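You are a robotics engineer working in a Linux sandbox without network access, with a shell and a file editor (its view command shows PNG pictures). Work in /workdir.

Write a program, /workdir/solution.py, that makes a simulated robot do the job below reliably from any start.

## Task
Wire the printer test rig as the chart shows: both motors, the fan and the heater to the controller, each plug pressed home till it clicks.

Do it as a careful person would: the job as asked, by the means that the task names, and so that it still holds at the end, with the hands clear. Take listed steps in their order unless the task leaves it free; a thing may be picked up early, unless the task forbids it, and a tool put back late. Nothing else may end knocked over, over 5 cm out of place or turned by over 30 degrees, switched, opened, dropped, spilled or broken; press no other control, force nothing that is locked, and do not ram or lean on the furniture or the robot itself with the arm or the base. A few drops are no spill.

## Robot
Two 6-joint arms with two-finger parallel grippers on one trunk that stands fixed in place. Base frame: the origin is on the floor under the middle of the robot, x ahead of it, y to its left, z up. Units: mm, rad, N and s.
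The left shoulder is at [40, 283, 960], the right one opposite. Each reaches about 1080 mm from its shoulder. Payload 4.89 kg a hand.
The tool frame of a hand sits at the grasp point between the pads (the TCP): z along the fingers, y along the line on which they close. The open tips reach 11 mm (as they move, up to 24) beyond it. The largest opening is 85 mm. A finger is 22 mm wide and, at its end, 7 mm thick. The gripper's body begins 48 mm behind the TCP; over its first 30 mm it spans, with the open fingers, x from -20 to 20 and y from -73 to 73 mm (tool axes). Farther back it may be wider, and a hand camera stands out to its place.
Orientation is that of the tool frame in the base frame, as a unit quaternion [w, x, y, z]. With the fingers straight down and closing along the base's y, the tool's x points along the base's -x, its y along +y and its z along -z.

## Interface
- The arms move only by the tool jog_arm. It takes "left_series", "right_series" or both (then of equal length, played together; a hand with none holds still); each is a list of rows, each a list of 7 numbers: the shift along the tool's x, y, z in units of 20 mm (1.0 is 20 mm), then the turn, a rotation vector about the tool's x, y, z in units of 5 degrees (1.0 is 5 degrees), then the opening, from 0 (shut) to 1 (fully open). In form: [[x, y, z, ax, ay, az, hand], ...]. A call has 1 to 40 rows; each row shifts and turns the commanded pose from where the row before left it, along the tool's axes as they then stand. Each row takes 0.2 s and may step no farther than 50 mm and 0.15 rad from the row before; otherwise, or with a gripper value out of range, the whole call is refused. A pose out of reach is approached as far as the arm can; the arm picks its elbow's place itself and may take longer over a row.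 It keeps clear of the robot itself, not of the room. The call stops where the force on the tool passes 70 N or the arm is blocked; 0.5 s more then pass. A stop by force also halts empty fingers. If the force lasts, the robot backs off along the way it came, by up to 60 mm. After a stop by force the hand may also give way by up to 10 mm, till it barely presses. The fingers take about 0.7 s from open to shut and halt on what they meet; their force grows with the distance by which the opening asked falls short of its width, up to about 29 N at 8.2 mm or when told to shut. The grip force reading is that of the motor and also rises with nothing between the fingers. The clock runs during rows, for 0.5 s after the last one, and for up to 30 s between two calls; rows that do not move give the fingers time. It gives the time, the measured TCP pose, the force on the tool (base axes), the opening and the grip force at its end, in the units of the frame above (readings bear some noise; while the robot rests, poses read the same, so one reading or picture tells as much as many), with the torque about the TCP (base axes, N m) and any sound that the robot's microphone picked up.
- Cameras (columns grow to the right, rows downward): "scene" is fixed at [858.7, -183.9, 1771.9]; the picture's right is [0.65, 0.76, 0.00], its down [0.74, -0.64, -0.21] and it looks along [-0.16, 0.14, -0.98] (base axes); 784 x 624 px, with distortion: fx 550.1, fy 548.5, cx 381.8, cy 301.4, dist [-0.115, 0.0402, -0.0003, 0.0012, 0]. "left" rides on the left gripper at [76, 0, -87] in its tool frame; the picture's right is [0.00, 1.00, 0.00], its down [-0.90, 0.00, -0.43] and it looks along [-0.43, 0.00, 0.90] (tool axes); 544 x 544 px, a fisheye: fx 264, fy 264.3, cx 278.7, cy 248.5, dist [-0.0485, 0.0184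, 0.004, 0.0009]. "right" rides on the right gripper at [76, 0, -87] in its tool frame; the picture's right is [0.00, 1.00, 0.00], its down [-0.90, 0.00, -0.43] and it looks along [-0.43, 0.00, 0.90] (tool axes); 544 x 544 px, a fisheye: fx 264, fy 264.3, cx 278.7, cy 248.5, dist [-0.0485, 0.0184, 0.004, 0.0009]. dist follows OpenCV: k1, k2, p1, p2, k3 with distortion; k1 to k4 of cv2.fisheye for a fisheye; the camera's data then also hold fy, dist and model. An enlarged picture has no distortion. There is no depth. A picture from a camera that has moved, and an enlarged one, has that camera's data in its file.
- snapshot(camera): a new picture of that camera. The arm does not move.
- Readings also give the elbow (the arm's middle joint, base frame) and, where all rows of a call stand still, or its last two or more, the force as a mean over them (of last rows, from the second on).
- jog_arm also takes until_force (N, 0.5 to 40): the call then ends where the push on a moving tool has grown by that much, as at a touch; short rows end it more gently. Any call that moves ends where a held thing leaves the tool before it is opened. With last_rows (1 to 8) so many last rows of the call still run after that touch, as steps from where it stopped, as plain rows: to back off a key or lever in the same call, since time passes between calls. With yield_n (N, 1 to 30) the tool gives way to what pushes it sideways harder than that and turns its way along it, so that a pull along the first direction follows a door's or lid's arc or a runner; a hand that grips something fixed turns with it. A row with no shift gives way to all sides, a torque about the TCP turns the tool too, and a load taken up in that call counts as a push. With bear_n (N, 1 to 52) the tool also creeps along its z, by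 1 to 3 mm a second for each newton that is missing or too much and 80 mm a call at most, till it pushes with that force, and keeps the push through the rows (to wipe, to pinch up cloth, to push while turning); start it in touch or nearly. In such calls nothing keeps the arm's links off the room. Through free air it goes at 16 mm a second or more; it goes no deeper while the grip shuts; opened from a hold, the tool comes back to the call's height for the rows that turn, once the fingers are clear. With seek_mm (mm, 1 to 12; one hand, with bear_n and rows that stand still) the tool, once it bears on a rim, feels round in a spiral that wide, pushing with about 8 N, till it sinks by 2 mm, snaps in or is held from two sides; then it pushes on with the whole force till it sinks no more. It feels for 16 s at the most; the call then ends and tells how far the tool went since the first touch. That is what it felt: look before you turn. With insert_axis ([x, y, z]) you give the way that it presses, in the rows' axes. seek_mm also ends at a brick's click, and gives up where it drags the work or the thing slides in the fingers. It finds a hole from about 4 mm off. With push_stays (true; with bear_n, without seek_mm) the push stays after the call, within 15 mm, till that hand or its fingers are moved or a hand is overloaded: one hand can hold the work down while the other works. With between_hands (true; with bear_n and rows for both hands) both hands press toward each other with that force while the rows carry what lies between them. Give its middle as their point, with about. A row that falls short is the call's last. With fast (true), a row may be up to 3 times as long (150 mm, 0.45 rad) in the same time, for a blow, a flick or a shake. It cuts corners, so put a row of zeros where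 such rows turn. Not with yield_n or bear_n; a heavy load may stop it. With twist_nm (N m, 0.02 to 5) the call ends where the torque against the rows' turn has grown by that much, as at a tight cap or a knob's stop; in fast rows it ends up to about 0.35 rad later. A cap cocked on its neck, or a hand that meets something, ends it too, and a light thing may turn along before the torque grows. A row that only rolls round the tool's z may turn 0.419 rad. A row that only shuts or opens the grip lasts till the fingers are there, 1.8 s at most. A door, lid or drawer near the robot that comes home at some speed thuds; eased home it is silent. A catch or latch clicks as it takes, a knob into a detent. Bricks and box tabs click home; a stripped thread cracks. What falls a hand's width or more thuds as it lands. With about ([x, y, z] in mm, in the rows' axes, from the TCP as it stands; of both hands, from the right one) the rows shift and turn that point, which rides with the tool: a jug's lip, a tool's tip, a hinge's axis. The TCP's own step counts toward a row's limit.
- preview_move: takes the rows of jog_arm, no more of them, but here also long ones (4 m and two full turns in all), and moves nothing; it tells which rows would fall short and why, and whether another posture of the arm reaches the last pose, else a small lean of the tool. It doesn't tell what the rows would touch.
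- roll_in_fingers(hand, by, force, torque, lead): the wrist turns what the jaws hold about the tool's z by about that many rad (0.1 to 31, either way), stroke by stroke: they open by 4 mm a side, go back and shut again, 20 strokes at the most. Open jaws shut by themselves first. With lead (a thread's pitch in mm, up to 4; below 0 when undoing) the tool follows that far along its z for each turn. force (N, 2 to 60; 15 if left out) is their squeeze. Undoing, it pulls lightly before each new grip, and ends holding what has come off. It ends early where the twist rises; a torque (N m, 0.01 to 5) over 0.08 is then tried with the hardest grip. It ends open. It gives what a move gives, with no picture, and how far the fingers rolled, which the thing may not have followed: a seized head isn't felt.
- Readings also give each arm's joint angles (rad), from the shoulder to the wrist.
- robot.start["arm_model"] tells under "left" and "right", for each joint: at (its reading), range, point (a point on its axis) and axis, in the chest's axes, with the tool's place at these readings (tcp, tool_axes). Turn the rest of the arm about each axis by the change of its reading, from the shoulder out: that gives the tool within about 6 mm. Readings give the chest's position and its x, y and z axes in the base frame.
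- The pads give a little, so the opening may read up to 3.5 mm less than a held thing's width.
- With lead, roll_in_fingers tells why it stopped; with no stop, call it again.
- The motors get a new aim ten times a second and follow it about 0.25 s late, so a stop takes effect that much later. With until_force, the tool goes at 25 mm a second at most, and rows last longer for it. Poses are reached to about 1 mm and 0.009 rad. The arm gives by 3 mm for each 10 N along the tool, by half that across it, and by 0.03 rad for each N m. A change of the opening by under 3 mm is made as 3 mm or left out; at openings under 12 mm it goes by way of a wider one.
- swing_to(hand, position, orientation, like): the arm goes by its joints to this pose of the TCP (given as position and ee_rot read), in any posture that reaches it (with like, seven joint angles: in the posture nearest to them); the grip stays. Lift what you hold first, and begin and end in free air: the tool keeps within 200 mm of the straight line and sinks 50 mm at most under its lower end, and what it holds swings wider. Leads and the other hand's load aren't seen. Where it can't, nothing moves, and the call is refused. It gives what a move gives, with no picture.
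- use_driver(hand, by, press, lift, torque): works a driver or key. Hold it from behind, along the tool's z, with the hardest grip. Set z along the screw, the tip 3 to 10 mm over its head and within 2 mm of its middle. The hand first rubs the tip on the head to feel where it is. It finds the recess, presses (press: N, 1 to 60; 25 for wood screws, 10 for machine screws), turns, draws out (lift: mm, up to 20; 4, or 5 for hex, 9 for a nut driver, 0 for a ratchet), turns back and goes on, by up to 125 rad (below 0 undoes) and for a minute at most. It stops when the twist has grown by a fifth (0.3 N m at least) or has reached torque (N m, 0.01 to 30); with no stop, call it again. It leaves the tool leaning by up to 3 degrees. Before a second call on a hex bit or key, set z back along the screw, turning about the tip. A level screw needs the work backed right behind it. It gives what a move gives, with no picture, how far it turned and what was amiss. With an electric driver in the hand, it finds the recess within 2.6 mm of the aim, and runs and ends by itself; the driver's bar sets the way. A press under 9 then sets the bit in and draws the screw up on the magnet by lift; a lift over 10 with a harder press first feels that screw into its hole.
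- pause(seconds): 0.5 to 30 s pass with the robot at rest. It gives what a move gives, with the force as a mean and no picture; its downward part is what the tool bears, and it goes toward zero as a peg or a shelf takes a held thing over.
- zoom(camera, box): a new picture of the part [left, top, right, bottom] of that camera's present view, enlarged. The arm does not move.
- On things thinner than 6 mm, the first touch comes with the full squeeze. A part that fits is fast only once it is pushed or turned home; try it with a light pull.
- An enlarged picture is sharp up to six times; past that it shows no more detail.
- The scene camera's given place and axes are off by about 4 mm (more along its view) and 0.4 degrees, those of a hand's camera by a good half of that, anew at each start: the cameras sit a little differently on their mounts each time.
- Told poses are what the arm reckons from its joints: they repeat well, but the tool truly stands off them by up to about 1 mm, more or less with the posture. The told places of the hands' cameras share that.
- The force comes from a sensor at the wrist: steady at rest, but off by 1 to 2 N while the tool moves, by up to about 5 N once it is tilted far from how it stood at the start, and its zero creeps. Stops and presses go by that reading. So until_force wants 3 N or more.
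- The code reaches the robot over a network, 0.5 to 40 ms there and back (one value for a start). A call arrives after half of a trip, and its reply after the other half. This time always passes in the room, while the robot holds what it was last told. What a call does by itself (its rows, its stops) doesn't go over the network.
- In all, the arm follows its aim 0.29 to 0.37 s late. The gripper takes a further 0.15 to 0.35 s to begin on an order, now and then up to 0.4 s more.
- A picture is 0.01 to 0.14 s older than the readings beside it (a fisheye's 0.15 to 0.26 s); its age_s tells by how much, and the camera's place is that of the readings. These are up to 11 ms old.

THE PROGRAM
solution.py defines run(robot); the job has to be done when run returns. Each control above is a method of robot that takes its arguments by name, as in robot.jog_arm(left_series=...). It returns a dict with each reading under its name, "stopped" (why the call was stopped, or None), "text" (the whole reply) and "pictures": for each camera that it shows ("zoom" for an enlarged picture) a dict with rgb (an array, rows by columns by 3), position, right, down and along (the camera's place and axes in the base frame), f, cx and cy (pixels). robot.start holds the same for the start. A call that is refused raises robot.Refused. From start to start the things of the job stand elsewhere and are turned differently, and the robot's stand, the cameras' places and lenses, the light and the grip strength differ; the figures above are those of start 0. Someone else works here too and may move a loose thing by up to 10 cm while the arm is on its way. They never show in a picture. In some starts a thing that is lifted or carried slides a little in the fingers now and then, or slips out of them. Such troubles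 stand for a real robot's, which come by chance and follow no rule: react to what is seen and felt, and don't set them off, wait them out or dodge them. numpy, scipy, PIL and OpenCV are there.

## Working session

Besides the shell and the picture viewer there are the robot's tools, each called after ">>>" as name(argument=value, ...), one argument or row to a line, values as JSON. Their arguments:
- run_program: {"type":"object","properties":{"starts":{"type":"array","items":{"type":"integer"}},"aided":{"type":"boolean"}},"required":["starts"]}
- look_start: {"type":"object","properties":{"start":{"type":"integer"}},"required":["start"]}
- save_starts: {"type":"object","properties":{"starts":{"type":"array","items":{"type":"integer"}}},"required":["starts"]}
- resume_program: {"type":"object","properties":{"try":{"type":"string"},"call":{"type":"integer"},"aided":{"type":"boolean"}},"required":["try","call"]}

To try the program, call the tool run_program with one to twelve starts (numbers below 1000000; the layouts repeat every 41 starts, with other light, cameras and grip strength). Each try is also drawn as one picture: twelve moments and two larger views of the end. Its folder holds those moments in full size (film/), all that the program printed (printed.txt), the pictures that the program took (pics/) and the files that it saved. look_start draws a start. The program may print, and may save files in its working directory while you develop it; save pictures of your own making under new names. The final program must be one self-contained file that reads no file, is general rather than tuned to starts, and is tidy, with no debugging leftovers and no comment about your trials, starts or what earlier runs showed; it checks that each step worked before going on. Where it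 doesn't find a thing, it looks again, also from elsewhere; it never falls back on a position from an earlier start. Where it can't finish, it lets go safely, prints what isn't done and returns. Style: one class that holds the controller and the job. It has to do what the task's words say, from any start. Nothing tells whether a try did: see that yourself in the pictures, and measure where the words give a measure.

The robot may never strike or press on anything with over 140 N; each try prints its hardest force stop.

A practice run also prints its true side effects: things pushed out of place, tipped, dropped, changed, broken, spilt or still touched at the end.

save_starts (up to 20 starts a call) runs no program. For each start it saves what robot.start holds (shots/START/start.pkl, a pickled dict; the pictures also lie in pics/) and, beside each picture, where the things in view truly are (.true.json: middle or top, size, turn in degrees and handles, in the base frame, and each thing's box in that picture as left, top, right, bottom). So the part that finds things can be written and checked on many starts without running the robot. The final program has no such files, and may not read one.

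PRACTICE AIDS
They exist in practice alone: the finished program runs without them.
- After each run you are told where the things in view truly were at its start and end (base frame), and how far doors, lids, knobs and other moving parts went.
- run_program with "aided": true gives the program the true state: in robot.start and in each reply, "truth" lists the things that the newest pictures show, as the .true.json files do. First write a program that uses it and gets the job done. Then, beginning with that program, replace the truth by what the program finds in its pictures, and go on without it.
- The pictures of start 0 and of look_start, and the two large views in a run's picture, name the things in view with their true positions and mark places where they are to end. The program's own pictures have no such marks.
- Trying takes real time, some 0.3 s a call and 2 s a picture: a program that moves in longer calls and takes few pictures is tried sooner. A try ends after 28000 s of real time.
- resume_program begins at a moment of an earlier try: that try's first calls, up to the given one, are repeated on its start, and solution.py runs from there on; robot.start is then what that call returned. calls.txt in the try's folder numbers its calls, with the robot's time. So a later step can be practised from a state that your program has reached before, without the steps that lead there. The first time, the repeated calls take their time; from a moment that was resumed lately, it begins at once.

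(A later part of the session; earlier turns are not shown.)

```bash
cd /workdir && cat build.sh && wc -l src/* && cat src/a_head.py
```

```text
#!/bin/bash
cd /workdir
cat src/a_head.py src/b_funcs.py src/c_class.py > core.py
if [ "$1" = final ]; then cp core.py solution.py; else cat core.py src/z_debug.py > solution.py; fi
python3 -m py_compile solution.py
  223 src/a_head.py
  168 src/b_funcs.py
  433 src/c_class.py
   60 src/z_debug.py
  884 total
"""Wires the printer test rig with the right arm, guided by its hand camera.

Each plug is gripped on the bench from behind at a slant, stood upright over its socket
and pressed in till it clicks. Units are mm, rad and N; a pose is a 4x4 matrix.

Rig frame: origin on the controller's top in the middle of the socket row, x along the row
toward the heater, y toward the chart, z up.
Plug frame: origin in the middle of the body's front face, z toward the tip, x along the
long side of a flat nose.
"""
import itertools

import cv2
import numpy as np
from scipy.ndimage import map_coordinates
from scipy.optimize import least_squares
from scipy.spatial.transform import Rotation

UP = np.array([0.0, 0.0, 1.0])

# The arm and its hand.
UPPER_ARM, FOREARM, SIDE_STEP, WRIST_LINK, HAND_LENGTH = 425.0, 392.0, 134.0, 100.0, 242.0
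FULL_OPENING, PAD_REACH, PAD_HALF_WIDTH = 85.0, 24.0, 11.0
PICK_OPENING = 30.0

# The rig, in its own frame. The chart's rows run in the order of DEVICES.
BENCH_HEIGHT, RIG_HEIGHT = 740.0, 40.0
DEVICES = {
    "X motor": {"kind": "flat", "controller": -60.0, "device": -235.0},
    "Y motor": {"kind": "flat", "controller": -20.0, "device": -150.0},
    "fan": {"kind": "round", "controller": 20.0, "device": 150.0},
    "heater": {"kind": "round", "controller": 60.0, "device": 235.0},
}
SOCKETS = [(device, end) for device in DEVICES for end in ("controller", "device")]
RIG_BOXES = [
    ((-287, -42, -40), (287, 122, -29)),
    ((-84, -31, -40), (84, 96, 0)),
    ((-36, 30, 0), (36, 64, 12)),
    *(((x - 25, -31, -40), (x + 25, 21, 0)) for x in (-235, -150, 150, 235)),
    *(((x - 24, 48, -40), (x + 24, 100, 32)) for x in (-235, -150)),
    *(((x - 27, 46, -40), (x + 27, 102, 2)) for x in (150, 235)),
]
HOT_LABEL = [(x, y, z) for x in (212, 258) for y in (58, 90) for z in (-22, 2)]
CHART_FOOT, CHART_SLOPE, CHART_TOP = 140.0, 0.48, 240.0

# The plugs: half sizes of the body, and lengths along the axis.
PLUGS = {
    "flat": {"half": (7.5, 8.0), "body": 24.0, "nose": 13.0},
    "round": {"half": (6.06, 7.0), "body": 24.0, "nose": 10.0},
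}
# Hue range in degrees and least saturation, once the bench is made grey.
COLOURS = {
    "red": (-22, 18, 0.36),
    "green": (85, 165, 0.2),
    "blue": (205, 245, 0.27),
    "yellow": (41.5, 66, 0.45),
}


def unit(vector):
    return np.asarray(vector, float) / np.linalg.norm(vector)


def pose_of(position=(0, 0, 0), turn=(0, 0, 0)):
    """A pose from a position and a rotation vector or matrix."""
    pose = np.eye(4)
    pose[:3, :3] = turn if np.ndim(turn) == 2 else Rotation.from_rotvec(turn).as_matrix()
    pose[:3, 3] = position
    return pose


def pose_along(position, z_axis, x_hint):
    """A pose with the given z axis whose x axis lies nearest to the hint."""
    z = unit(z_axis)
    y = unit(np.cross(z, x_hint))
    return pose_of(position, np.stack([np.cross(y, z), y, z], axis=1))


def shifted(pose, shift):
    return pose_of(shift) @ pose


def apply(pose, points):
    return np.asarray(points, float) @ pose[:3, :3].T + pose[:3, 3]


def difference(start, end):
    """Shift and rotation vector from one pose to another, in the first one's axes."""
    step = np.linalg.inv(start) @ end
    return np.r_[step[:3, 3], Rotation.from_matrix(step[:3, :3]).as_rotvec()]


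def heading(angle):
    return np.array([np.cos(angle), np.sin(angle), 0.0])


def project(view, points):
    """Pixels of base frame points. A view is a picture's dict with the camera's pose added."""
    x, y, z = np.moveaxis(apply(np.linalg.inv(view["pose"]), points), -1, 0)
    if view.get("model") == "fisheye":
        radius = np.maximum(np.hypot(x, y), 1e-9)
        angle = np.arctan2(radius, z)
        scale = angle * np.polyval([*view["dist"][::-1], 1], angle ** 2) / radius
        u, v = x * scale, y * scale
    else:
        u, v = x / np.maximum(z, 1.0), y / np.maximum(z, 1.0)
        if view.get("model") == "radial":
            k1, k2, p1, p2, k3 = view["dist"]
            r2 = np.minimum(u * u + v * v, 2.0)
            gain = np.polyval([k3, k2, k1, 1], r2)
            u, v = (u * gain + 2 * p1 * u * v + p2 * (r2 + 2 * u * u),
                    v * gain + 2 * p2 * u * v + p1 * (r2 + 2 * v * v))
    return np.stack([view["cx"] + view["f"] * u, view["cy"] + view.get("fy", view["f"]) * v], -1)


def plane_grid(half_x, half_y, step):
    """Points of the plane z = 0 round the origin; rows run along y, columns along x."""
    x, y = (np.arange(-round(half / step), round(half / step) + 1) * step
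            for half in (half_x, half_y))
    return np.stack([*np.meshgrid(x, y), np.zeros((len(y), len(x)))], -1)


def rectify(view, points, image=None):
    """What the view shows at a grid of base frame points."""
    pixels = project(view, points).astype(np.float32)
    source = view["rgb"] if image is None else image
    return cv2.remap(source, pixels[..., 0], pixels[..., 1], cv2.INTER_LINEAR)


def colour_mask(view, colour):
    """1 where the view shows the colour of that lead."""
    low, high, least = COLOURS[colour]
    rgb = cv2.GaussianBlur(view["rgb"].astype(np.float32), (0, 0), 0.8) / view["white"]
    hue, saturation, value = cv2.split(cv2.cvtColor(rgb.astype(np.float32), cv2.COLOR_RGB2HSV))
    mask = ((hue - low) % 360 < high - low) & (saturation > least) & (saturation * value > 0.05)
    return mask.astype(np.float32)


def ring(radius, z, count=16):
    angles = np.arange(count) * 2 * np.pi / count
    return np.stack([radius * np.sin(angles), radius * np.cos(angles), np.full(count, z)], 1)


def plug_parts(kind):
    """Corners of a plug's coloured convex parts: body, strain relief and a stub of cord."""
    (high, wide), back = PLUGS[kind]["half"], -PLUGS[kind]["body"]
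    if kind == "flat":
        edge = 1.5
        body = np.array([(sx * (high - cx), sy * (wide - cy), z + sz * cz)
                         for sx in (-1, 1) for sy in (-1, 1) for z, sz in ((0, -1), (back, 1))
                         for cx, cy, cz in edge * (1 - np.eye(3))])
    else:
        body = np.vstack([ring(wide, 0, 6), ring(wide, back + 1.5, 6), ring(wide - 1.5, back, 6)])
    relief = np.vstack([ring(3.9, back), ring(2.7, back - 9.6)])
    return body, relief, np.vstack([ring(2.0, back - 9), ring(3.0, back - 16)])


def plug_outline(view, pose, parts):
    """Points of the plug frame on the outline that the view should show, with their normals."""
    pixels = [project(view, apply(pose, part)).astype(np.float32) for part in parts]
    orders = [cv2.convexHull(corners, returnPoints=False)[:, 0] for corners in pixels]
    points, normals = [], []
    for index in (0, 1):
        others = [pixels[k][orders[k]] for k in range(3) if k != index]
        for a, b in zip(orders[index], np.roll(orders[index], -1)):
            start, end = parts[index][a], parts[index][b]
            along = pixels[index][b] - pixels[index][a]
            count = max(1, int(np.linalg.norm(end - start) / 1.2))
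            for share in (np.arange(count) + 0.5) / count:
                at = tuple(map(float, pixels[index][a] + share * along))
                if all(cv2.pointPolygonTest(hull, at, True) < -3 for hull in others):
                    points.append(start + share * (end - start))
                    normals.append(unit([along[1], -along[0]]))
    return np.array(points).reshape(-1, 3), np.array(normals).reshape(-1, 2)


def edges_near(view, mask, pixels, normals, reach):
    """Distance along each normal to the nearest place where the mask ends; NaN for none."""
    steps = np.arange(-np.ceil(reach) - 4, np.ceil(reach) + 4.1, 0.5)
    lines = pixels[:, None] + steps[:, None] * normals[:, None]
    where = [lines[..., 1], lines[..., 0]]
    inside = map_coordinates(mask, where, order=1) > 0.5
    ends = inside[:, :-1] & ~inside[:, 1:] & (abs(steps[:-1]) <= reach)
    ends &= ((lines > 2) & (lines < np.array(mask.shape[::-1]) - 3)).all(-1)[:, 1:]
    nearest = np.where(ends, abs(steps[:-1]), np.inf).argmin(1)
    colours = np.stack([map_coordinates(view["smooth"][..., c], where, order=1) for c in range(3)])
    change = np.linalg.norm(np.diff(colours, axis=2), axis=0) ** 4 + 1e-9
    change *= abs(np.arange(len(steps) - 1) - nearest[:, None]) <= 5
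    found = change @ (steps[:-1] + 0.25) / change.sum(1)
    return np.where(ends.any(1), found, np.nan)


def fit_plug(views, colour, kind, guess, spread):
    """Fits a plug's outline to the views; gives the pose and the share of outline matched.

    spread tells how far each of the six parts of the pose may lie from the guess.
    """
    parts, pose, matched = plug_parts(kind), guess, 0.0
    masks = [colour_mask(view, colour) for view in views]
    for reach in (5, 4, 3, 2, 1.5, 1, 0.8, 0.8):
        rows, gaps, total = [], [], 0
        for view, mask in zip(views, masks):
            points, normals = plug_outline(view, pose, parts)
            scale = view["f"] / np.linalg.norm(pose[:3, 3] - view["pose"][:3, 3])
            pixels = project(view, apply(pose, points))
            gap = edges_near(view, mask, pixels, normals, reach * scale) / scale
            nudged = [project(view, apply(pose @ pose_of(d[:3], d[3:]), points))
                      for d in np.eye(6) * 1e-3]
            slopes = ((np.array(nudged) - pixels) * normals).sum(-1).T / (1e-3 * scale)
            rows.append(slopes[np.isfinite(gap)])
            gaps.append(gap[np.isfinite(gap)])
            total += len(points)
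        rows, gaps = np.vstack(rows), np.concatenate(gaps)
        if len(gaps) < 12:
            return guess, 0.0
        step, prior = np.zeros(6), np.diag(1 / np.asarray(spread, float) ** 2)
        for _ in range(4):
            weights = 1 / ((0.3 * reach) ** 2 + (gaps - rows @ step) ** 2) / 3
            step = np.linalg.solve((rows.T * weights) @ rows + prior,
                                   (rows.T * weights) @ gaps - prior @ difference(guess, pose))
        pose = pose @ pose_of(step[:3], step[3:])
        matched = np.sum(abs(gaps - rows @ step) < 0.45) / total
    return pose, matched
```

```bash
cd /workdir && cat src/b_funcs.py
```

```text
def find_plugs(view, colour, frame, half_x, half_y, step, hidden=()):
    """Plugs of a colour that lie in the frame's plane, best first, as (score, pose) pairs.

    hidden lists sets of points whose hulls are left out of the picture.
    """
    mask = colour_mask(view, colour)
    for points in hidden:
        pixels = np.clip(project(view, points), -2000, 2000).astype(np.int32)
        cv2.fillConvexPoly(mask, cv2.convexHull(pixels), 0)
    grid = plane_grid(half_x, half_y, step)
    flat = rectify(view, apply(frame, grid), mask)
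    patch, angles, scores = plane_grid(32, 32, step), np.radians(np.arange(0, 360, 10)), []
    for angle in angles:
        along, across = patch @ heading(angle), abs(patch @ heading(angle + np.pi / 2))
        regions = ((abs(along) < 10) & (across < 5.5),
                   (along < -14) & (along > -29) & (across < 2),
                   (along > 17) & (along < 28) & (across < 5),
                   (along > -26) & (along < 16) & (across > 11) & (across < 15))
        body, tail, nose, sides = (cv2.filter2D(flat, -1, (part / part.sum()).astype(np.float32))
                                   for part in regions)
        scores.append(np.where(body > 0.65, 0.7 * body + 0.3 * tail - 0.3 * nose - 0.8 * sides, 0))
    best, found = np.max(scores, 0), []
    while best.max() > 0.45 and len(found) < 4:
        peak = (best > best.max() - 0.02) & (np.linalg.norm(
            grid - grid[np.unravel_index(best.argmax(), best.shape)], axis=-1) < 6)
        middle = grid[peak].mean(0)
        direction = heading(angles[np.array(scores)[:, peak].mean(1).argmax()])
        found.append((float(best.max()), frame @ pose_along(middle + 12 * direction, direction, UP)))
        best[np.linalg.norm(grid - middle, axis=-1) < 17] = 0
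    return found


def middle_of(plug):
    return apply(plug, [0, 0, -12])


def crossing(starts, ends):
    """The point nearest to several lines."""
    across = [np.eye(3) - np.outer(*[unit(b - a)] * 2) for a, b in zip(starts, ends)]
    return np.linalg.solve(sum(across), sum(m @ a for m, a in zip(across, starts)))


def find_rig(view, centre, half_x, half_y):
    """The rig by its four white blocks and dark controller, as (score, pose)."""
    step = 2.5
    grid = plane_grid(half_x + 330, half_y + 150, step) + centre
    blue = rectify(view, grid)[..., 2].astype(np.float32)
    seen, light = (blue > 0).astype(np.float32), np.log(blue + 20)
    patch, best = plane_grid(300, 140, step), (-np.inf, None)
    for angle in np.radians(np.arange(-12, 12.1, 1.5)):
        x, y = abs(patch @ heading(angle)), patch @ heading(angle + np.pi / 2)
        row = abs(y + 5) < 22
        blocks, box, gaps, shown = (
            cv2.filter2D(image, -1, (part / part.sum()).astype(np.float32))
            for image, part in ((light, row & (abs(abs(x - 192.5) - 42.5) < 22)),
                                (light, (x < 76) & (abs(y - 30) < 58)),
                                (light, row & ((abs(x - 192) < 12) | (abs(x - 103) < 14))),
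                                (seen, row & (x < 260))))
        score = (np.minimum(blocks - box, blocks - gaps) + 0.3 * (blocks - box)) * (shown > 0.99)
        score *= (abs(grid - centre)[..., :2] <= (half_x, half_y)).all(-1)
        if score.max() > best[0]:
            at = np.unravel_index(score.argmax(), score.shape)
            best = (float(score.max()), pose_of(grid[at], angle * UP))
    return best


def socket_rim(kind):
    """Points on both edges of a socket's metal rim, each with its normal."""
    rim = []
    for grow in (0.0, 0.7):
        if kind == "flat":
            a, b = 6.3 + grow, 4.4 + grow
            for share, side in itertools.product(np.linspace(-0.9, 0.9, 12), (-1, 1)):
                rim += [(share * a, side * b, 0, 1), (side * a, share * b, 1, 0)]
        else:
            rim += [(*(3.2 + grow) * n[:2], *n[:2]) for n in ring(1, 0, 48)]
    return rim


def find_socket(view, socket, kind, reach):
    """The middle of a socket near its expected pose, by its rim; None where none stands out."""
    step, border = 0.15, 60
    grid = plane_grid(reach + border * step, reach + border * step, step)
    grey = rectify(view, apply(socket, grid)).astype(np.float32).mean(2)
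    light = cv2.GaussianBlur(np.log(grey + 15), (0, 0), 1.2)
    slope_y, slope_x = np.gradient(light)
    size = len(grey) - 2 * border
    score = np.zeros((size, size), np.float32)
    for x, y, normal_x, normal_y in socket_rim(kind):
        top, left = border + round(y / step), border + round(x / step)
        part = np.s_[top:top + size, left:left + size]
        score += np.sqrt(abs(slope_x[part] * normal_x + slope_y[part] * normal_y))
    score = cv2.GaussianBlur(score, (0, 0), 1)
    row, column = np.unravel_index(score.argmax(), score.shape)
    if score.max() < 1.6 * np.percentile(score, 25) or grey[row + border, column + border] == 0:
        return None
    return apply(socket, grid[row + border, column + border])


def arm_pose(joints):
    """The tool's pose about the arm's foot, and the places of its elbow and wrist joints."""
    pan, lift, bend, pitch, swing, roll = joints
    out, side = heading(pan), heading(pan + np.pi / 2)
    elbow = UPPER_ARM * (np.sin(lift) * out + np.cos(lift) * UP)
    forearm_end = elbow + FOREARM * (np.sin(lift + bend) * out + np.cos(lift + bend) * UP)
    link = np.cos(lift + bend - pitch) * out - np.sin(lift + bend - pitch) * UP
    first = forearm_end + SIDE_STEP * side
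    second = first + WRIST_LINK * link
    z = np.cos(swing) * side + np.sin(swing) * np.cross(side, link)
    x = -np.cos(roll) * link - np.sin(roll) * np.cross(z, link)
    return pose_along(second + HAND_LENGTH * z, z, x), (elbow, forearm_end, first, second)


def arm_joints(pose):
    """The joint angles for a tool pose about the arm's foot; None where it is near a limit."""
    x, z = pose[:3, 0], pose[:3, 2]
    second = pose[:3, 3] - HAND_LENGTH * z
    distance = np.hypot(*second[:2])
    if distance < 2 * SIDE_STEP:
        return None
    pan = np.arctan2(second[1], second[0]) - np.arcsin(SIDE_STEP / distance)
    out, side = heading(pan), heading(pan + np.pi / 2)
    if abs(z @ side) > 0.96:
        return None
    link = unit(np.cross(z, side))
    end = second - WRIST_LINK * link
    cosine = (((end @ out) ** 2 + end[2] ** 2 - UPPER_ARM ** 2 - FOREARM ** 2)
              / (2 * UPPER_ARM * FOREARM))
    if not np.cos(2.78) < cosine < np.cos(0.2):
        return None
    bend = np.arccos(cosine)
    lift = (np.arctan2(end @ out, end[2])
            - np.arctan2(FOREARM * np.sin(bend), UPPER_ARM + FOREARM * cosine))
    pitch = lift + bend - np.arctan2(-link[2], link @ out)
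    roll = np.arctan2(-x @ np.cross(z, link), -x @ link)
    if abs(roll) > 3.02 or not -1.1 < pitch < 4.7:
        return None
    return np.array([pan, lift, bend, pitch, np.arccos(z @ side), roll])


def hand_spheres(opening):
    """Spheres (x, y, z, radius) in the tool frame that cover the hand, with some room."""
    gap, spheres = opening / 2, []
    for side, edge in itertools.product((-1, 1), (-1, 1)):
        spheres += [(edge * 9.5, side * (gap + y), z, 2.0)
                    for y in (1.5, 5.5) for z in (22.5, 14, 4, -12)]
        spheres += [(edge * 5, side * (gap + 11), z, 4.0) for z in (14.5, 4, -8)]
        spheres += [(edge * 8, side * (gap + 15 + share * (43 - gap)), -24 - 46 * share, 11.0)
                    for share in (0, 0.33, 0.67, 1)]
        spheres += [(edge * 9, side * 14, z, 14.0) for z in (-45, -65)]
        spheres += [(edge * 8 - 42, side * 12, z, 10.0) for z in (-88, -103, -118)]
    spheres += [(0, 0, z, 44.0) for z in range(-105, -280, -25)]
    return np.array(spheres + [(81, 0, -101, 25.0), (52, 0, -116, 14.0)])


def plug_in_tool(kind, slant, height):
    """Where a plug sits in the hand when it is taken from behind at a slant.

    The pads' lowest corners lie height over the plug's underside, and their foremost corners
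    far enough behind its front face for it to seat.
    """
    tool = pose_of(turn=(0, -slant, 0))
    low = apply(tool, [-PAD_HALF_WIDTH, 0, PAD_REACH])[0]
    front = apply(tool, [PAD_HALF_WIDTH, 0, PAD_REACH])[2]
    tool[:3, 3] = (height - PLUGS[kind]["half"][0] - low, 0, -4.5 - front)
    return np.linalg.inv(tool)
```

```bash
cd /workdir && cat src/c_class.py; cat src/z_debug.py
```

```text
class Setback(Exception):
    """A step did not work out and has to be tried afresh."""


class RigWirer:
    """Holds the robot's controls and what is known of the rig, and does the job."""

    def __init__(self, robot):
        self.robot = robot
        self.reading = robot.start
        self.sounds = []
        self.opening = FULL_OPENING
        self.steady = True
        self.foot = np.add(robot.start["chest position"],
                           robot.start["arm_model"]["right"]["point"][0])
        self.lens = robot.start["pictures"]["right"]
        self.mount = np.linalg.inv(self.tool()) @ self.told_pose(self.lens)
        self.mount_error = np.eye(4)
        self.white = np.ones(3)
        self.rig = None
        self.colours = {}
        self.seated = set()
        self.loose = {}

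    # Moving

    def call(self, control, **arguments):
        self.reading = getattr(self.robot, control)(**arguments)
        self.sounds += [line for line in self.reading["text"].splitlines() if "heard" in line]
        self.steady = control == "pause"
        return self.reading["stopped"]

    def tool(self, hand="right"):
        w, x, y, z = self.reading[hand + "_ee_rot"]
        return pose_of(self.reading[hand + "_position"], Rotation.from_quat([x, y, z, w]).as_matrix())

    def joints(self):
        return np.delete(self.reading["right_joint angles"], 2)

    def force(self):
        return np.array(self.reading["right_contact_force"])

    def follow(self, poses, step=35.0, hand="right", **options):
        """Takes the tool through the poses in short rows; tells why it stopped, if it did."""
        rows, last = [], self.tool(hand)
        grip = self.opening / FULL_OPENING if hand == "right" else 1.0
        for pose in poses:
            change = difference(last, pose)
            count = int(max(np.linalg.norm(change[:3]) / step, np.linalg.norm(change[3:]) / 0.14)) + 1
            for index in range(count):
                shift = Rotation.from_rotvec(change[3:] * index / count).inv().apply(change[:3])
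                rows.append([*(shift / count / 20).tolist(),
                             *(np.degrees(change[3:]) / count / 5).tolist(), grip])
            last = pose
        for first in range(0, len(rows), 40):
            stopped = self.call("jog_arm", **{hand + "_series": rows[first:first + 40]}, **options)
            if stopped:
                return stopped
        return None

    def set_fingers(self, opening):
        self.opening = opening
        self.call("jog_arm", right_series=[[0, 0, 0, 0, 0, 0, opening / FULL_OPENING]] * 4)

    def solve(self, pose):
        return arm_joints(shifted(pose, -self.foot))

    def obstacles(self):
        boxes = list(RIG_BOXES)
        boxes += [((x - 9, -9, 0), (x + 9, 9, 38))
                  for x in (DEVICES[device][end] for device, end in self.seated)]
        boxes += [((-2000, -2000, -200), (2000, 2000, -RIG_HEIGHT)),
                  ((480, -2000, -200), (2000, 2000, 40))]
        return np.array(boxes, float)

    def room(self, pose, opening=None):
        """How far arm and hand stay off bench, rig and chart at a pose; -inf out of reach."""
        joints = self.solve(pose)
        if joints is None:
            return -np.inf
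        hand = hand_spheres(self.opening if opening is None else opening)
        elbow, forearm_end, first, second = arm_pose(joints)[1]
        links = np.vstack([np.linspace(elbow, forearm_end, 8), np.linspace(forearm_end, first, 3),
                           np.linspace(first, second, 3)]) + self.foot
        centres = np.vstack([apply(pose, hand[:, :3]), links])
        radii = np.r_[hand[:, 3], np.full(len(links), 70.0)]
        if self.rig is None:
            return np.min(centres[:, 2] - radii) - BENCH_HEIGHT
        centres, boxes = apply(np.linalg.inv(self.rig), centres), self.obstacles()
        beyond = np.maximum(boxes[:, 0] - centres[:, None], centres[:, None] - boxes[:, 1])
        gaps = np.linalg.norm(np.maximum(beyond, 0), axis=-1) + np.minimum(beyond.max(-1), 0)
        before = (CHART_FOOT + CHART_SLOPE * (centres[:, 2] + RIG_HEIGHT) - centres[:, 1]) * 0.9
        chart = np.maximum(before, centres[:, 2] - CHART_TOP)
        return np.min(np.minimum(gaps.min(1), chart) - radii)

    def route(self, start, end, straight):
        """Poses between two others that turn the joints evenly, the TCP on a line if straight."""
        first = self.solve(start)
        first = self.joints() if first is None else first
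        last = self.solve(end)
        count = int(max(np.linalg.norm(difference(start, end)[:3]) / 34, abs(last - first).max() / 0.12)) + 1
        poses = []
        for share in np.arange(1, count) / count:
            pose = shifted(arm_pose(first + share * (last - first))[0], self.foot)
            if straight:
                pose[:3, 3] = start[:3, 3] + share * (end[:3, 3] - start[:3, 3])
            poses.append(pose)
        return poses + [end]

    def move(self, goal, **options):
        """Goes to a pose on a way that is clear of everything, rising first if need be."""
        start = self.tool()
        if self.solve(goal) is None:
            raise Setback("a pose is out of reach")
        least = min(8.0, self.room(start), self.room(goal)) - 1
        for rise, straight in itertools.product((0, 50, 120), (True, False)):
            above = [shifted(pose, rise * UP) for pose in (start, goal)]
            if rise and any(self.solve(pose) is None for pose in above):
                continue
            poses = self.route(*above, straight)
            poses = [above[0], *poses, goal] if rise else poses
            joints = [self.solve(pose) for pose in poses]
            if (all(self.room(pose) >= max(least, -20) for pose in poses)
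                    and all(abs(a - b).max() < 0.6 for a, b in zip(joints, joints[1:]))):
                stopped = self.follow(poses, **options)
                if stopped or np.linalg.norm(difference(self.tool(), goal)[:3]) > 6:
                    raise Setback(f"the arm did not get through: {stopped}")
                return
        raise Setback("no clear way for the arm")

    def park_left_arm(self):
        start = self.tool("left")
        raised = shifted(start, max(0.0, 1200 - start[2, 3]) * UP)
        self.follow([raised, pose_of((400, 650, 1200), start[:3, :3])], hand="left")

    # Looking

    @staticmethod
    def told_pose(picture):
        return pose_along(picture["position"], picture["along"], picture["right"])

    def view_of(self, picture, error):
        told = self.told_pose(picture)
        smooth = cv2.GaussianBlur(picture["rgb"].astype(np.float32), (0, 0), 1.0)
        return dict(picture, told=told, pose=told @ error, white=self.white, smooth=smooth)

    def look(self, target=None, radius=None):
        """A picture from the hand: whole, or enlarged round a target."""
        if not self.steady:
            self.call("pause", seconds=0.5)
        if target is None:
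            return self.view_of(self.robot.snapshot(camera="right")["pictures"]["right"], self.mount_error)
        camera = dict(self.lens, pose=self.tool() @ self.mount @ self.mount_error)
        half = max(45.0, self.lens["f"] * radius / np.linalg.norm(target - camera["pose"][:3, 3]))
        size = np.array(self.lens["rgb"].shape[1::-1])
        middle = np.clip(project(camera, target), half + 1, size - half - 1)
        box = np.r_[middle - half, middle + half].round().astype(int).tolist()
        return self.view_of(self.robot.zoom(camera="right", box=box)["pictures"]["zoom"], self.mount_error)

    def aim(self, target, distance, facing, lean=0.0):
        """Brings the camera to where it sees the target clear of the fingers.

        As near as the arm allows, the camera is on the side of the hand that faces the given
        way, and the fingers lean toward that side by lean.
        """
        outward = unit((target - self.foot) * (1, 1, 0))
        choices = []
        for turn, tilt in itertools.product(np.radians(np.arange(-180, 180, 15)),
                                            np.radians(np.arange(-20, 61, 10))):
            side = heading(facing + turn)
            wish = pose_along((0, 0, 0), np.sin(lean) * side - np.cos(lean) * UP, side)
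            pose = pose_of(turn=tilt * np.cross(outward, UP)) @ wish
            ray = pose[:3, :3] @ unit([-0.15, 0, 1])
            pose[:3, 3] = target - distance * ray - pose[:3, :3] @ self.mount[:3, 3]
            choices.append((abs(turn) + 2 * abs(tilt), len(choices), pose))
        for _, _, pose in sorted(choices):
            if self.room(pose) > 15:
                return self.move(pose)
        raise Setback("no place for the camera")

    def on_rig(self, x, y, z=0.0):
        return self.rig @ pose_of((x, y, z))

    def socket_pose(self, socket):
        return self.on_rig(DEVICES[socket[0]][socket[1]], 0)

    def locate_rig(self):
        """Finds the rig roughly: in the fixed camera's picture, else from the hand."""
        centre = np.array([680.0, 70.0, BENCH_HEIGHT + RIG_HEIGHT])
        for side in (None, 0, -150, 150):
            if side is None:
                picture = self.robot.snapshot(camera="scene")["pictures"]["scene"]
                view = self.view_of(picture, np.eye(4))
            else:
                self.aim(centre + (0, side - 100, 0), 450, np.pi)
                view = self.look()
            score, pose = find_rig(view, centre, 250, 280)
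            if score > 0.55:
                self.rig = pose
                if self.survey_sockets():
                    return
                self.rig = None
        raise Setback("the rig is not to be found")

    def survey_sockets(self):
        """Measures the sockets from several sides, and with them how the camera sits."""
        sightings = []
        for x, facing, lean, distance in ((-20, 180, 0, 260), (-20, 270, 10, 210), (20, 130, 20, 200),
                                          (192, 200, -25, 230), (20, 180, -30, 180),
                                          (-192, 180, -30, 190), (-192, 300, 15, 200)):
            target = self.on_rig(x, 0)[:3, 3]
            self.aim(target, distance, np.radians(facing), np.radians(lean))
            view = self.look(target, 75)
            for socket in SOCKETS:
                if abs(DEVICES[socket[0]][socket[1]] - x) < 50:
                    point = find_socket(view, self.socket_pose(socket), DEVICES[socket[0]]["kind"],
                                        6 if len(sightings) > 4 else 15)
                    if point is not None:
                        sightings.append((view, socket, project(view, point)))
            misses = self.adjust(sightings) if sightings else np.zeros(0)
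        return np.sum(misses < 1.2) >= 10

    def adjust(self, sightings):
        """Fits the rig's pose and the camera's mount to the sightings; gives their misses in mm."""
        start = self.rig

        def poses(values):
            return start @ pose_of(values[:3], values[3] * UP), pose_of(values[4:7], values[7:])

        def misses(values):
            rig, error = poses(values)
            return np.array([(project(dict(view, pose=view["told"] @ error),
                                      apply(rig, [DEVICES[device][end], 0, 0])) - pixel) * 200 / view["f"]
                             for view, (device, end), pixel in sightings])

        spread = np.array([30, 30, 4, 0.05, 2.5, 2.5, 2.5, 0.005, 0.005, 0.005])
        fit = least_squares(lambda values: np.r_[misses(values).ravel() / 0.5, values / spread],
                            np.zeros(10), x_scale=spread, loss="soft_l1")
        self.rig, self.mount_error = poses(fit.x)
        return np.linalg.norm(misses(fit.x), axis=1)

    def read_chart(self):
        """Reads which lead goes to which device from the order of the chart's coloured bars."""
        bench = apply(self.on_rig(0, -130, -RIG_HEIGHT), plane_grid(250, 70, 4))
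        face = self.rig @ pose_along((0, 225, 85), (0, -1, CHART_SLOPE), (1, 0, 0))
        for x in (0, -120, 120):
            self.aim(self.on_rig(x, 40)[:3, 3], 380, np.radians(270), np.radians(-10))
            view = self.look()
            self.white = view["white"] = np.median(rectify(view, bench).reshape(-1, 3), axis=0)
            heights = {}
            for colour in COLOURS:
                mask = rectify(view, apply(face, plane_grid(300, 140, 2)), colour_mask(view, colour))
                bars = cv2.blur(mask, (41, 3))
                if bars.max() > 0.6:
                    heights[colour] = np.unravel_index(bars.argmax(), bars.shape)[0]
            if len(heights) == len(DEVICES):
                self.colours = dict(zip(DEVICES, sorted(heights, key=heights.get, reverse=True)))
                return
        raise Setback("the chart cannot be read")

    def hidden(self):
        """Coloured things on the rig that are no loose plugs."""
        columns = [apply(self.socket_pose(socket), np.vstack([ring(13, -3), ring(13, 36)]))
                   for socket in self.seated]
        return columns + [apply(self.rig, HOT_LABEL)]

    def search(self, device):
        """Looks over the bench for the loose plugs of a device's lead; gives their rough poses."""
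        colour = self.colours[device]
        wanted = sum((device, end) not in self.seated for end in ("controller", "device"))
        side, best = np.sign(DEVICES[device]["device"]), []
        for x, y, facing in ((230, -130, 270), (300, -60, 180), (60, -130, 180), (-200, -130, 270)):
            self.aim(self.on_rig(side * x, y, -RIG_HEIGHT)[:3, 3], 350, np.radians(facing))
            view = self.look()
            bench = self.on_rig(side * x, -115, 7 - RIG_HEIGHT)
            self.loose = {other: [pose for _, pose in find_plugs(view, other, bench, 330, 270, 1.5, self.hidden())]
                          for other in COLOURS}
            best = max(best, self.loose[colour], key=len)
            if len(best) >= wanted:
                break
        return best

    def measure(self, device, rough):
        """The pose of a loose plug, from two close views."""
        colour, kind = self.colours[device], DEVICES[device]["kind"]
        views, poses = [], [rough]
        for lean, distance in ((10, 210), (45, 190)):
            axis, middle = poses[-1][:3, 2], middle_of(poses[-1])
            self.aim(middle, distance, np.arctan2(axis[1], axis[0]), np.radians(lean))
            views.append(self.look(middle, 60))
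            found = find_plugs(views[-1], colour, pose_of(middle), 60, 60, 0.8, self.hidden())
            if not found:
                raise Setback("the plug is not where it was seen")
            poses.append(min((pose for _, pose in found), key=lambda p: np.linalg.norm(middle_of(p) - middle)))
        middle = crossing([view["pose"][:3, 3] for view in views], [middle_of(p) for p in poses[1:]])
        bench = self.rig[2, 3] - RIG_HEIGHT + PLUGS[kind]["half"][0]
        if abs(middle[2] - bench) < 8:
            guess = shifted(poses[1], (bench - poses[1][2, 3]) * UP)
            pose, matched = fit_plug(views, colour, kind, guess, (0.2, 8, 8, 0.3, 0.005, 0.005))
            if matched > 0.7:
                return pose
        fits = [fit_plug(views, colour, kind,
                         pose_of(middle, poses[1][:3, :3]) @ pose_of(turn=(0, pitch, 0)) @ pose_of((0, 0, 12), roll * UP),
                         (6, 6, 6, 0.4, 0.4, 0.4))
                for pitch in (0, -0.5, 0.5) for roll in (0, -0.5, 0.5)]
        pose, matched = max(fits, key=lambda fit: fit[1])
        if matched < 0.5:
            raise Setback("the plug's outline is unclear")
        return pose

    # Handling plugs

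    def seat_pose(self, socket, held, crosswise=False):
        """The tool's pose with the held plug home in the socket; None where the hand has no room."""
        if DEVICES[socket[0]]["kind"] == "round":
            sides = np.arange(270, 179, -10)
        else:
            sides = (270,) if crosswise else (180, 0)
        for side in np.radians(sides):
            pose = self.socket_pose(socket) @ pose_along((0, 0, 0), -UP, heading(side)) @ np.linalg.inv(held)
            if self.room(pose, 26) > 0 and self.room(shifted(pose, 60 * UP), 26) > 0 and self.solve(pose)[2] > 0.35:
                return pose
        return None

    def plan_grasp(self, device, plug, socket):
        """The best tool pose to take the plug by, such that it can go into the socket, if any."""
        kind = DEVICES[device]["kind"]
        if kind == "flat":
            plug = max((plug @ pose_of(turn=k * np.pi / 2 * UP) for k in range(4)), key=lambda p: p[2, 0])
        else:
            plug = pose_along(plug[:3, 3], plug[:3, 2], UP)
        choices = sorted((abs(slant - 35) / 8 + abs(skew) / 4 + height - 1.5, slant, skew, height)
                         for slant in (25, 30, 35, 40, 45, 50, 55) for skew in (0, -4, 4, -8, 8)
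                         for height in (1.5, 3.0, 5.0))
        for _, slant, skew, height in choices:
            held = plug_in_tool(kind, np.radians(slant), height)
            twist = pose_of((0, 0, -14)) @ pose_of(turn=(np.radians(skew), 0, 0)) @ pose_of((0, 0, 14))
            pose = plug @ twist @ np.linalg.inv(held)
            if (self.room(pose, PICK_OPENING) > 0 and self.room(shifted(pose, 40 * UP), PICK_OPENING) > 0
                    and (socket is None or self.seat_pose(socket, held) is not None)):
                return pose, held
        return None

    def take(self, device, plug, grasp):
        """Grips the plug and lifts it; gives its pose in the tool frame."""
        colour, kind = self.colours[device], DEVICES[device]["kind"]
        pose, held = grasp
        self.opening = PICK_OPENING
        self.move(shifted(pose, 30 * UP))
        view = self.look(middle_of(plug), 32)
        seen, matched = fit_plug([view], colour, kind, plug, (0.1, 3, 3, 0.1, 0.003, 0.003))
        if matched < 0.5:
            raise Setback("the plug has been moved")
        pose = shifted(pose, middle_of(seen) - middle_of(plug))
        self.follow([shifted(pose, 6 * UP)], step=10, until_force=6)
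        self.follow([pose], step=2, until_force=4)
        along = (np.linalg.inv(self.tool()) @ seen)[:3, 3]
        self.set_fingers(0)
        held = pose_of((along[0], 0, along[2]), held[:3, :3])
        width = self.reading["right_gripper_width"]
        if not 2 * PLUGS[kind]["half"][0] - 2 < width < 2 * PLUGS[kind]["half"][1] + 1.8:
            raise Setback(f"the fingers closed to {width} mm")
        self.check_hold(device, held)
        return held

    def check_hold(self, device, held):
        if self.reading["right_gripper_width"] < 9:
            raise Setback("the plug slipped out")
        self.look(middle_of(self.tool() @ held), 32)
        return held

    def carry(self, goal):
        self.move(goal, step=18)

    def insert(self, socket, held):
        """Stands the held plug over the socket and presses it home."""
        nose = PLUGS[DEVICES[socket[0]]["kind"]]["nose"]
        seat = self.seat_pose(socket, held)
        self.follow([shifted(self.tool(), 70 * UP)], step=15)
        self.carry(shifted(seat, 60 * UP - 90 * self.rig[:3, 1]))
        self.check_hold(socket[0], held)
        self.carry(shifted(seat, 45 * UP))
        self.follow([shifted(seat, (nose + 5) * UP)], step=10)
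        self.check_hold(socket[0], held)
        self.sounds = []
        self.follow([shifted(seat, (nose + 3) * UP)], step=10)
        self.follow([shifted(seat, -3 * UP)], step=1.5, until_force=5)
        down = (self.tool()[:3, :3].T @ -UP).tolist()
        self.call("jog_arm", right_series=[[0] * 7] * 3, bear_n=24, seek_mm=5, insert_axis=down)
        self.check_hold(socket[0], held)
        if not any("snap" in sound for sound in self.sounds):
            raise Setback("the plug did not click")
        self.seated.add(socket)
        self.set_fingers(28)
        back = self.tool() @ pose_of((0, 0, -45))
        self.follow([back, shifted(back, 60 * UP - 50 * self.rig[:3, 1])], step=15)

    def connect(self, socket):
        device = socket[0]
        found = self.search(device)
        if not found:
            raise Setback("no loose plug of that lead is to be seen")
        found.sort(key=lambda plug: -(self.rig[:3, 1] @ plug[:3, 3]))
        for rough in found:
            plug = self.measure(device, rough)
            grasp = self.plan_grasp(device, plug, socket)
            if grasp:
                return self.insert(socket, self.take(device, plug, grasp))
        raise Setback("no room to grip the plug")

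    def do_job(self):
        self.park_left_arm()
        self.locate_rig()
        self.read_chart()
        for socket in ORDER:
            for _ in range(2):
                try:
                    self.connect(socket)
                    break
                except Setback as setback:
                    print(f"{socket}: {setback}")
                    self.set_fingers(PICK_OPENING)
                    self.follow([shifted(self.tool(), 60 * UP)])


ORDER = [("Y motor", "controller"), ("X motor", "controller"), ("Y motor", "device"), ("X motor", "device"),
         ("fan", "device"), ("fan", "controller"), ("heater", "device"), ("heater", "controller")]


def run(robot):
    RigWirer(robot).do_job()


import pickle, time, os, functools
np.set_printoptions(precision=1, suppress=True, linewidth=200)
LOG = open("log.txt", "w")
def log(*a): print(*a, file=LOG, flush=True)
def fmt(v):
    if isinstance(v, np.ndarray) and v.shape == (4, 4): return f"P{v[:3,3]}z{(v[:3,2]*100).round().astype(int)}x{(v[:3,0]*100).round().astype(int)}"
    if isinstance(v, dict): return "{..}"
    if isinstance(v, (list, tuple)): return "[" + ",".join(fmt(a) for a in v[:5]) + "]"
    if isinstance(v, (float, np.floating)): return f"{v:.2f}"
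    return str(v)
STATE = {"n": 0, "pic": 0, "ctx": ""}
def traced(owner, name, args=True):
    f = getattr(owner, name) if owner else globals()[name]
    @functools.wraps(f)
    def g(*a, **k):
        if owner:
            old = STATE["ctx"]; STATE["ctx"] = name
            log(f"> {name}", *(fmt(x) for x in a[1:] if args), f"#{STATE['n']}")
        try: r = f(*a, **k)
        except Exception as e:
            log(f"! {name} {e!r}"); raise
        finally:
            if owner: STATE["ctx"] = old
        if r is not None or not owner: log(f"< {name}", fmt(r))
        return r
    if owner: setattr(owner, name, g)
    else: globals()[name] = g
for n in TRACE_METHODS.split() if (TRACE_METHODS := "locate_rig read_chart search measure plan_grasp take check_hold insert connect relocate lay_down press_home let_go inspect recover drag_out") else []:
    if hasattr(RigWirer, n): traced(RigWirer, n)
for n in "find_rig fit_plug fit_held".split():
    if n in globals(): traced(None, n)
_call = RigWirer.call
def call(self, control, **k):
    r = _call(self, control, **k); STATE["n"] += 1
    if control != "pause":
        ex = [l[:150] for l in self.reading["text"].split("\n") if not l.startswith(("clock", "left_", "right_", "chest", "right joints", "left joints"))]
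        log("   ", STATE["n"], f"t{self.reading['clock']}", fmt(self.tool()), "F", self.force(), "w", self.reading["right_gripper_width"], {a: b for a, b in k.items() if "series" not in a and a != "insert_axis"} or "", *ex)
    return r
RigWirer.call = call
_view = RigWirer.view_of
def view_of(self, picture, error):
    v = _view(self, picture, error); STATE["n"] += 1; STATE["pic"] += 1
    name = f"v{STATE['pic']:03d}_{STATE['ctx']}"
    os.makedirs("d", exist_ok=True)
    ok, jpg = cv2.imencode(".png", v["rgb"][..., ::-1]); open(f"d/{name}.png", "wb").write(jpg.tobytes())
    pickle.dump(dict({a: b for a, b in v.items() if a not in ("smooth", "rgb")}, tool=self.tool(), rig=self.rig, seated=set(self.seated), width=self.reading["right_gripper_width"]), open(f"d/{name}.pkl", "wb"))
    log("    pic", name)
    return v
RigWirer.view_of = view_of
_adjust = RigWirer.adjust
def adjust(self, s):
    m = _adjust(self, s); log("    adjust", fmt(self.rig), self.mount_error[:3, 3], np.degrees(difference(np.eye(4), self.mount_error)[3:]) * 10, m); return m
RigWirer.adjust = adjust
_run = run
def run(robot):
    t = time.time()
    try: _run(robot)
    finally: log("real", round(time.time() - t), "cpu", round(time.process_time()))
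```

>>> run_program(
  starts=[0],
)

```text
start 0: the program ran to its end; ended at 411 s after 205 calls; force stops 0; side effects: none; picture: runs/008_start0/film.png
truly, at the start (base frame, mm): red lead middle [513.0, -173.0, 743.0]; red plug middle [400.0, -163.0, 747.0], turned -17.0 degrees; red plug middle [413.0, -121.0, 747.0], turned -8.0 degrees; green lead middle [443.0, -4.0, 743.0]; green plug middle [344.0, -58.0, 747.0], turned 16.0 degrees; green plug middle [330.0, -16.0, 747.0], turned -179.0 degrees; blue lead middle [909.0, -168.0, 742.0]; blue plug middle [1019.0, -149.0, 746.0], turned 159.0 degrees; blue plug middle [1003.0, -108.0, 746.0], turned -154.0 degrees; yellow lead middle [920.0, -49.0, 742.0]; yellow plug middle [1027.0, -19.0, 746.0], turned -137.0 degrees; yellow plug middle [1007.0, 20.0, 746.0], turned -159.0 degrees; wiring chart middle [617.0, 342.0, 873.0], turned 4.0 degrees
truly, at the end (base frame, mm): red lead middle [628.0, -21.0, 777.0]; red plug middle [501.0, -117.0, 747.0], turned 126.0 degrees; red plug middle [620.0, 82.0, 791.0], turned 0.0 degrees; green lead middle [443.0, -4.0, 743.0]; green plug middle [344.0, -58.0, 747.0], turned 16.0 degrees; green plug middle [330.0, -16.0, 747.0], turned -179.0 degrees; blue lead middle [909.0, -168.0, 742.0]; blue plug middle [1019.0, -149.0, 746.0], turned 159.0 degrees; blue plug middle [1003.0, -108.0, 746.0], turned -154.0 degrees; yellow lead middle [942.0, 20.0, 767.0]; yellow plug middle [1074.0, -1.0, 746.0], turned -86.0 degrees; yellow plug middle [915.0, 82.0, 792.0], turned -101.0 degrees
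('Y motor', 'controller'): the plug's outline is unclear
('Y motor', 'controller'): the plug's outline is unclear
('Y motor', 'device'): the plug's outline is unclear
('Y motor', 'device'): the plug's outline is unclear
('X motor', 'device'): the plug is not where it was seen
('X motor', 'device'): the plug is not where it was seen
('fan', 'device'): no place for the camera
('fan', 'device'): no place for the camera
('fan', 'controller'): no place for the camera
('fan', 'controller'): no place for the camera
('heater', 'controller'): the plug's outline is unclear
('heater', 'controller'): no room to grip the plug
```

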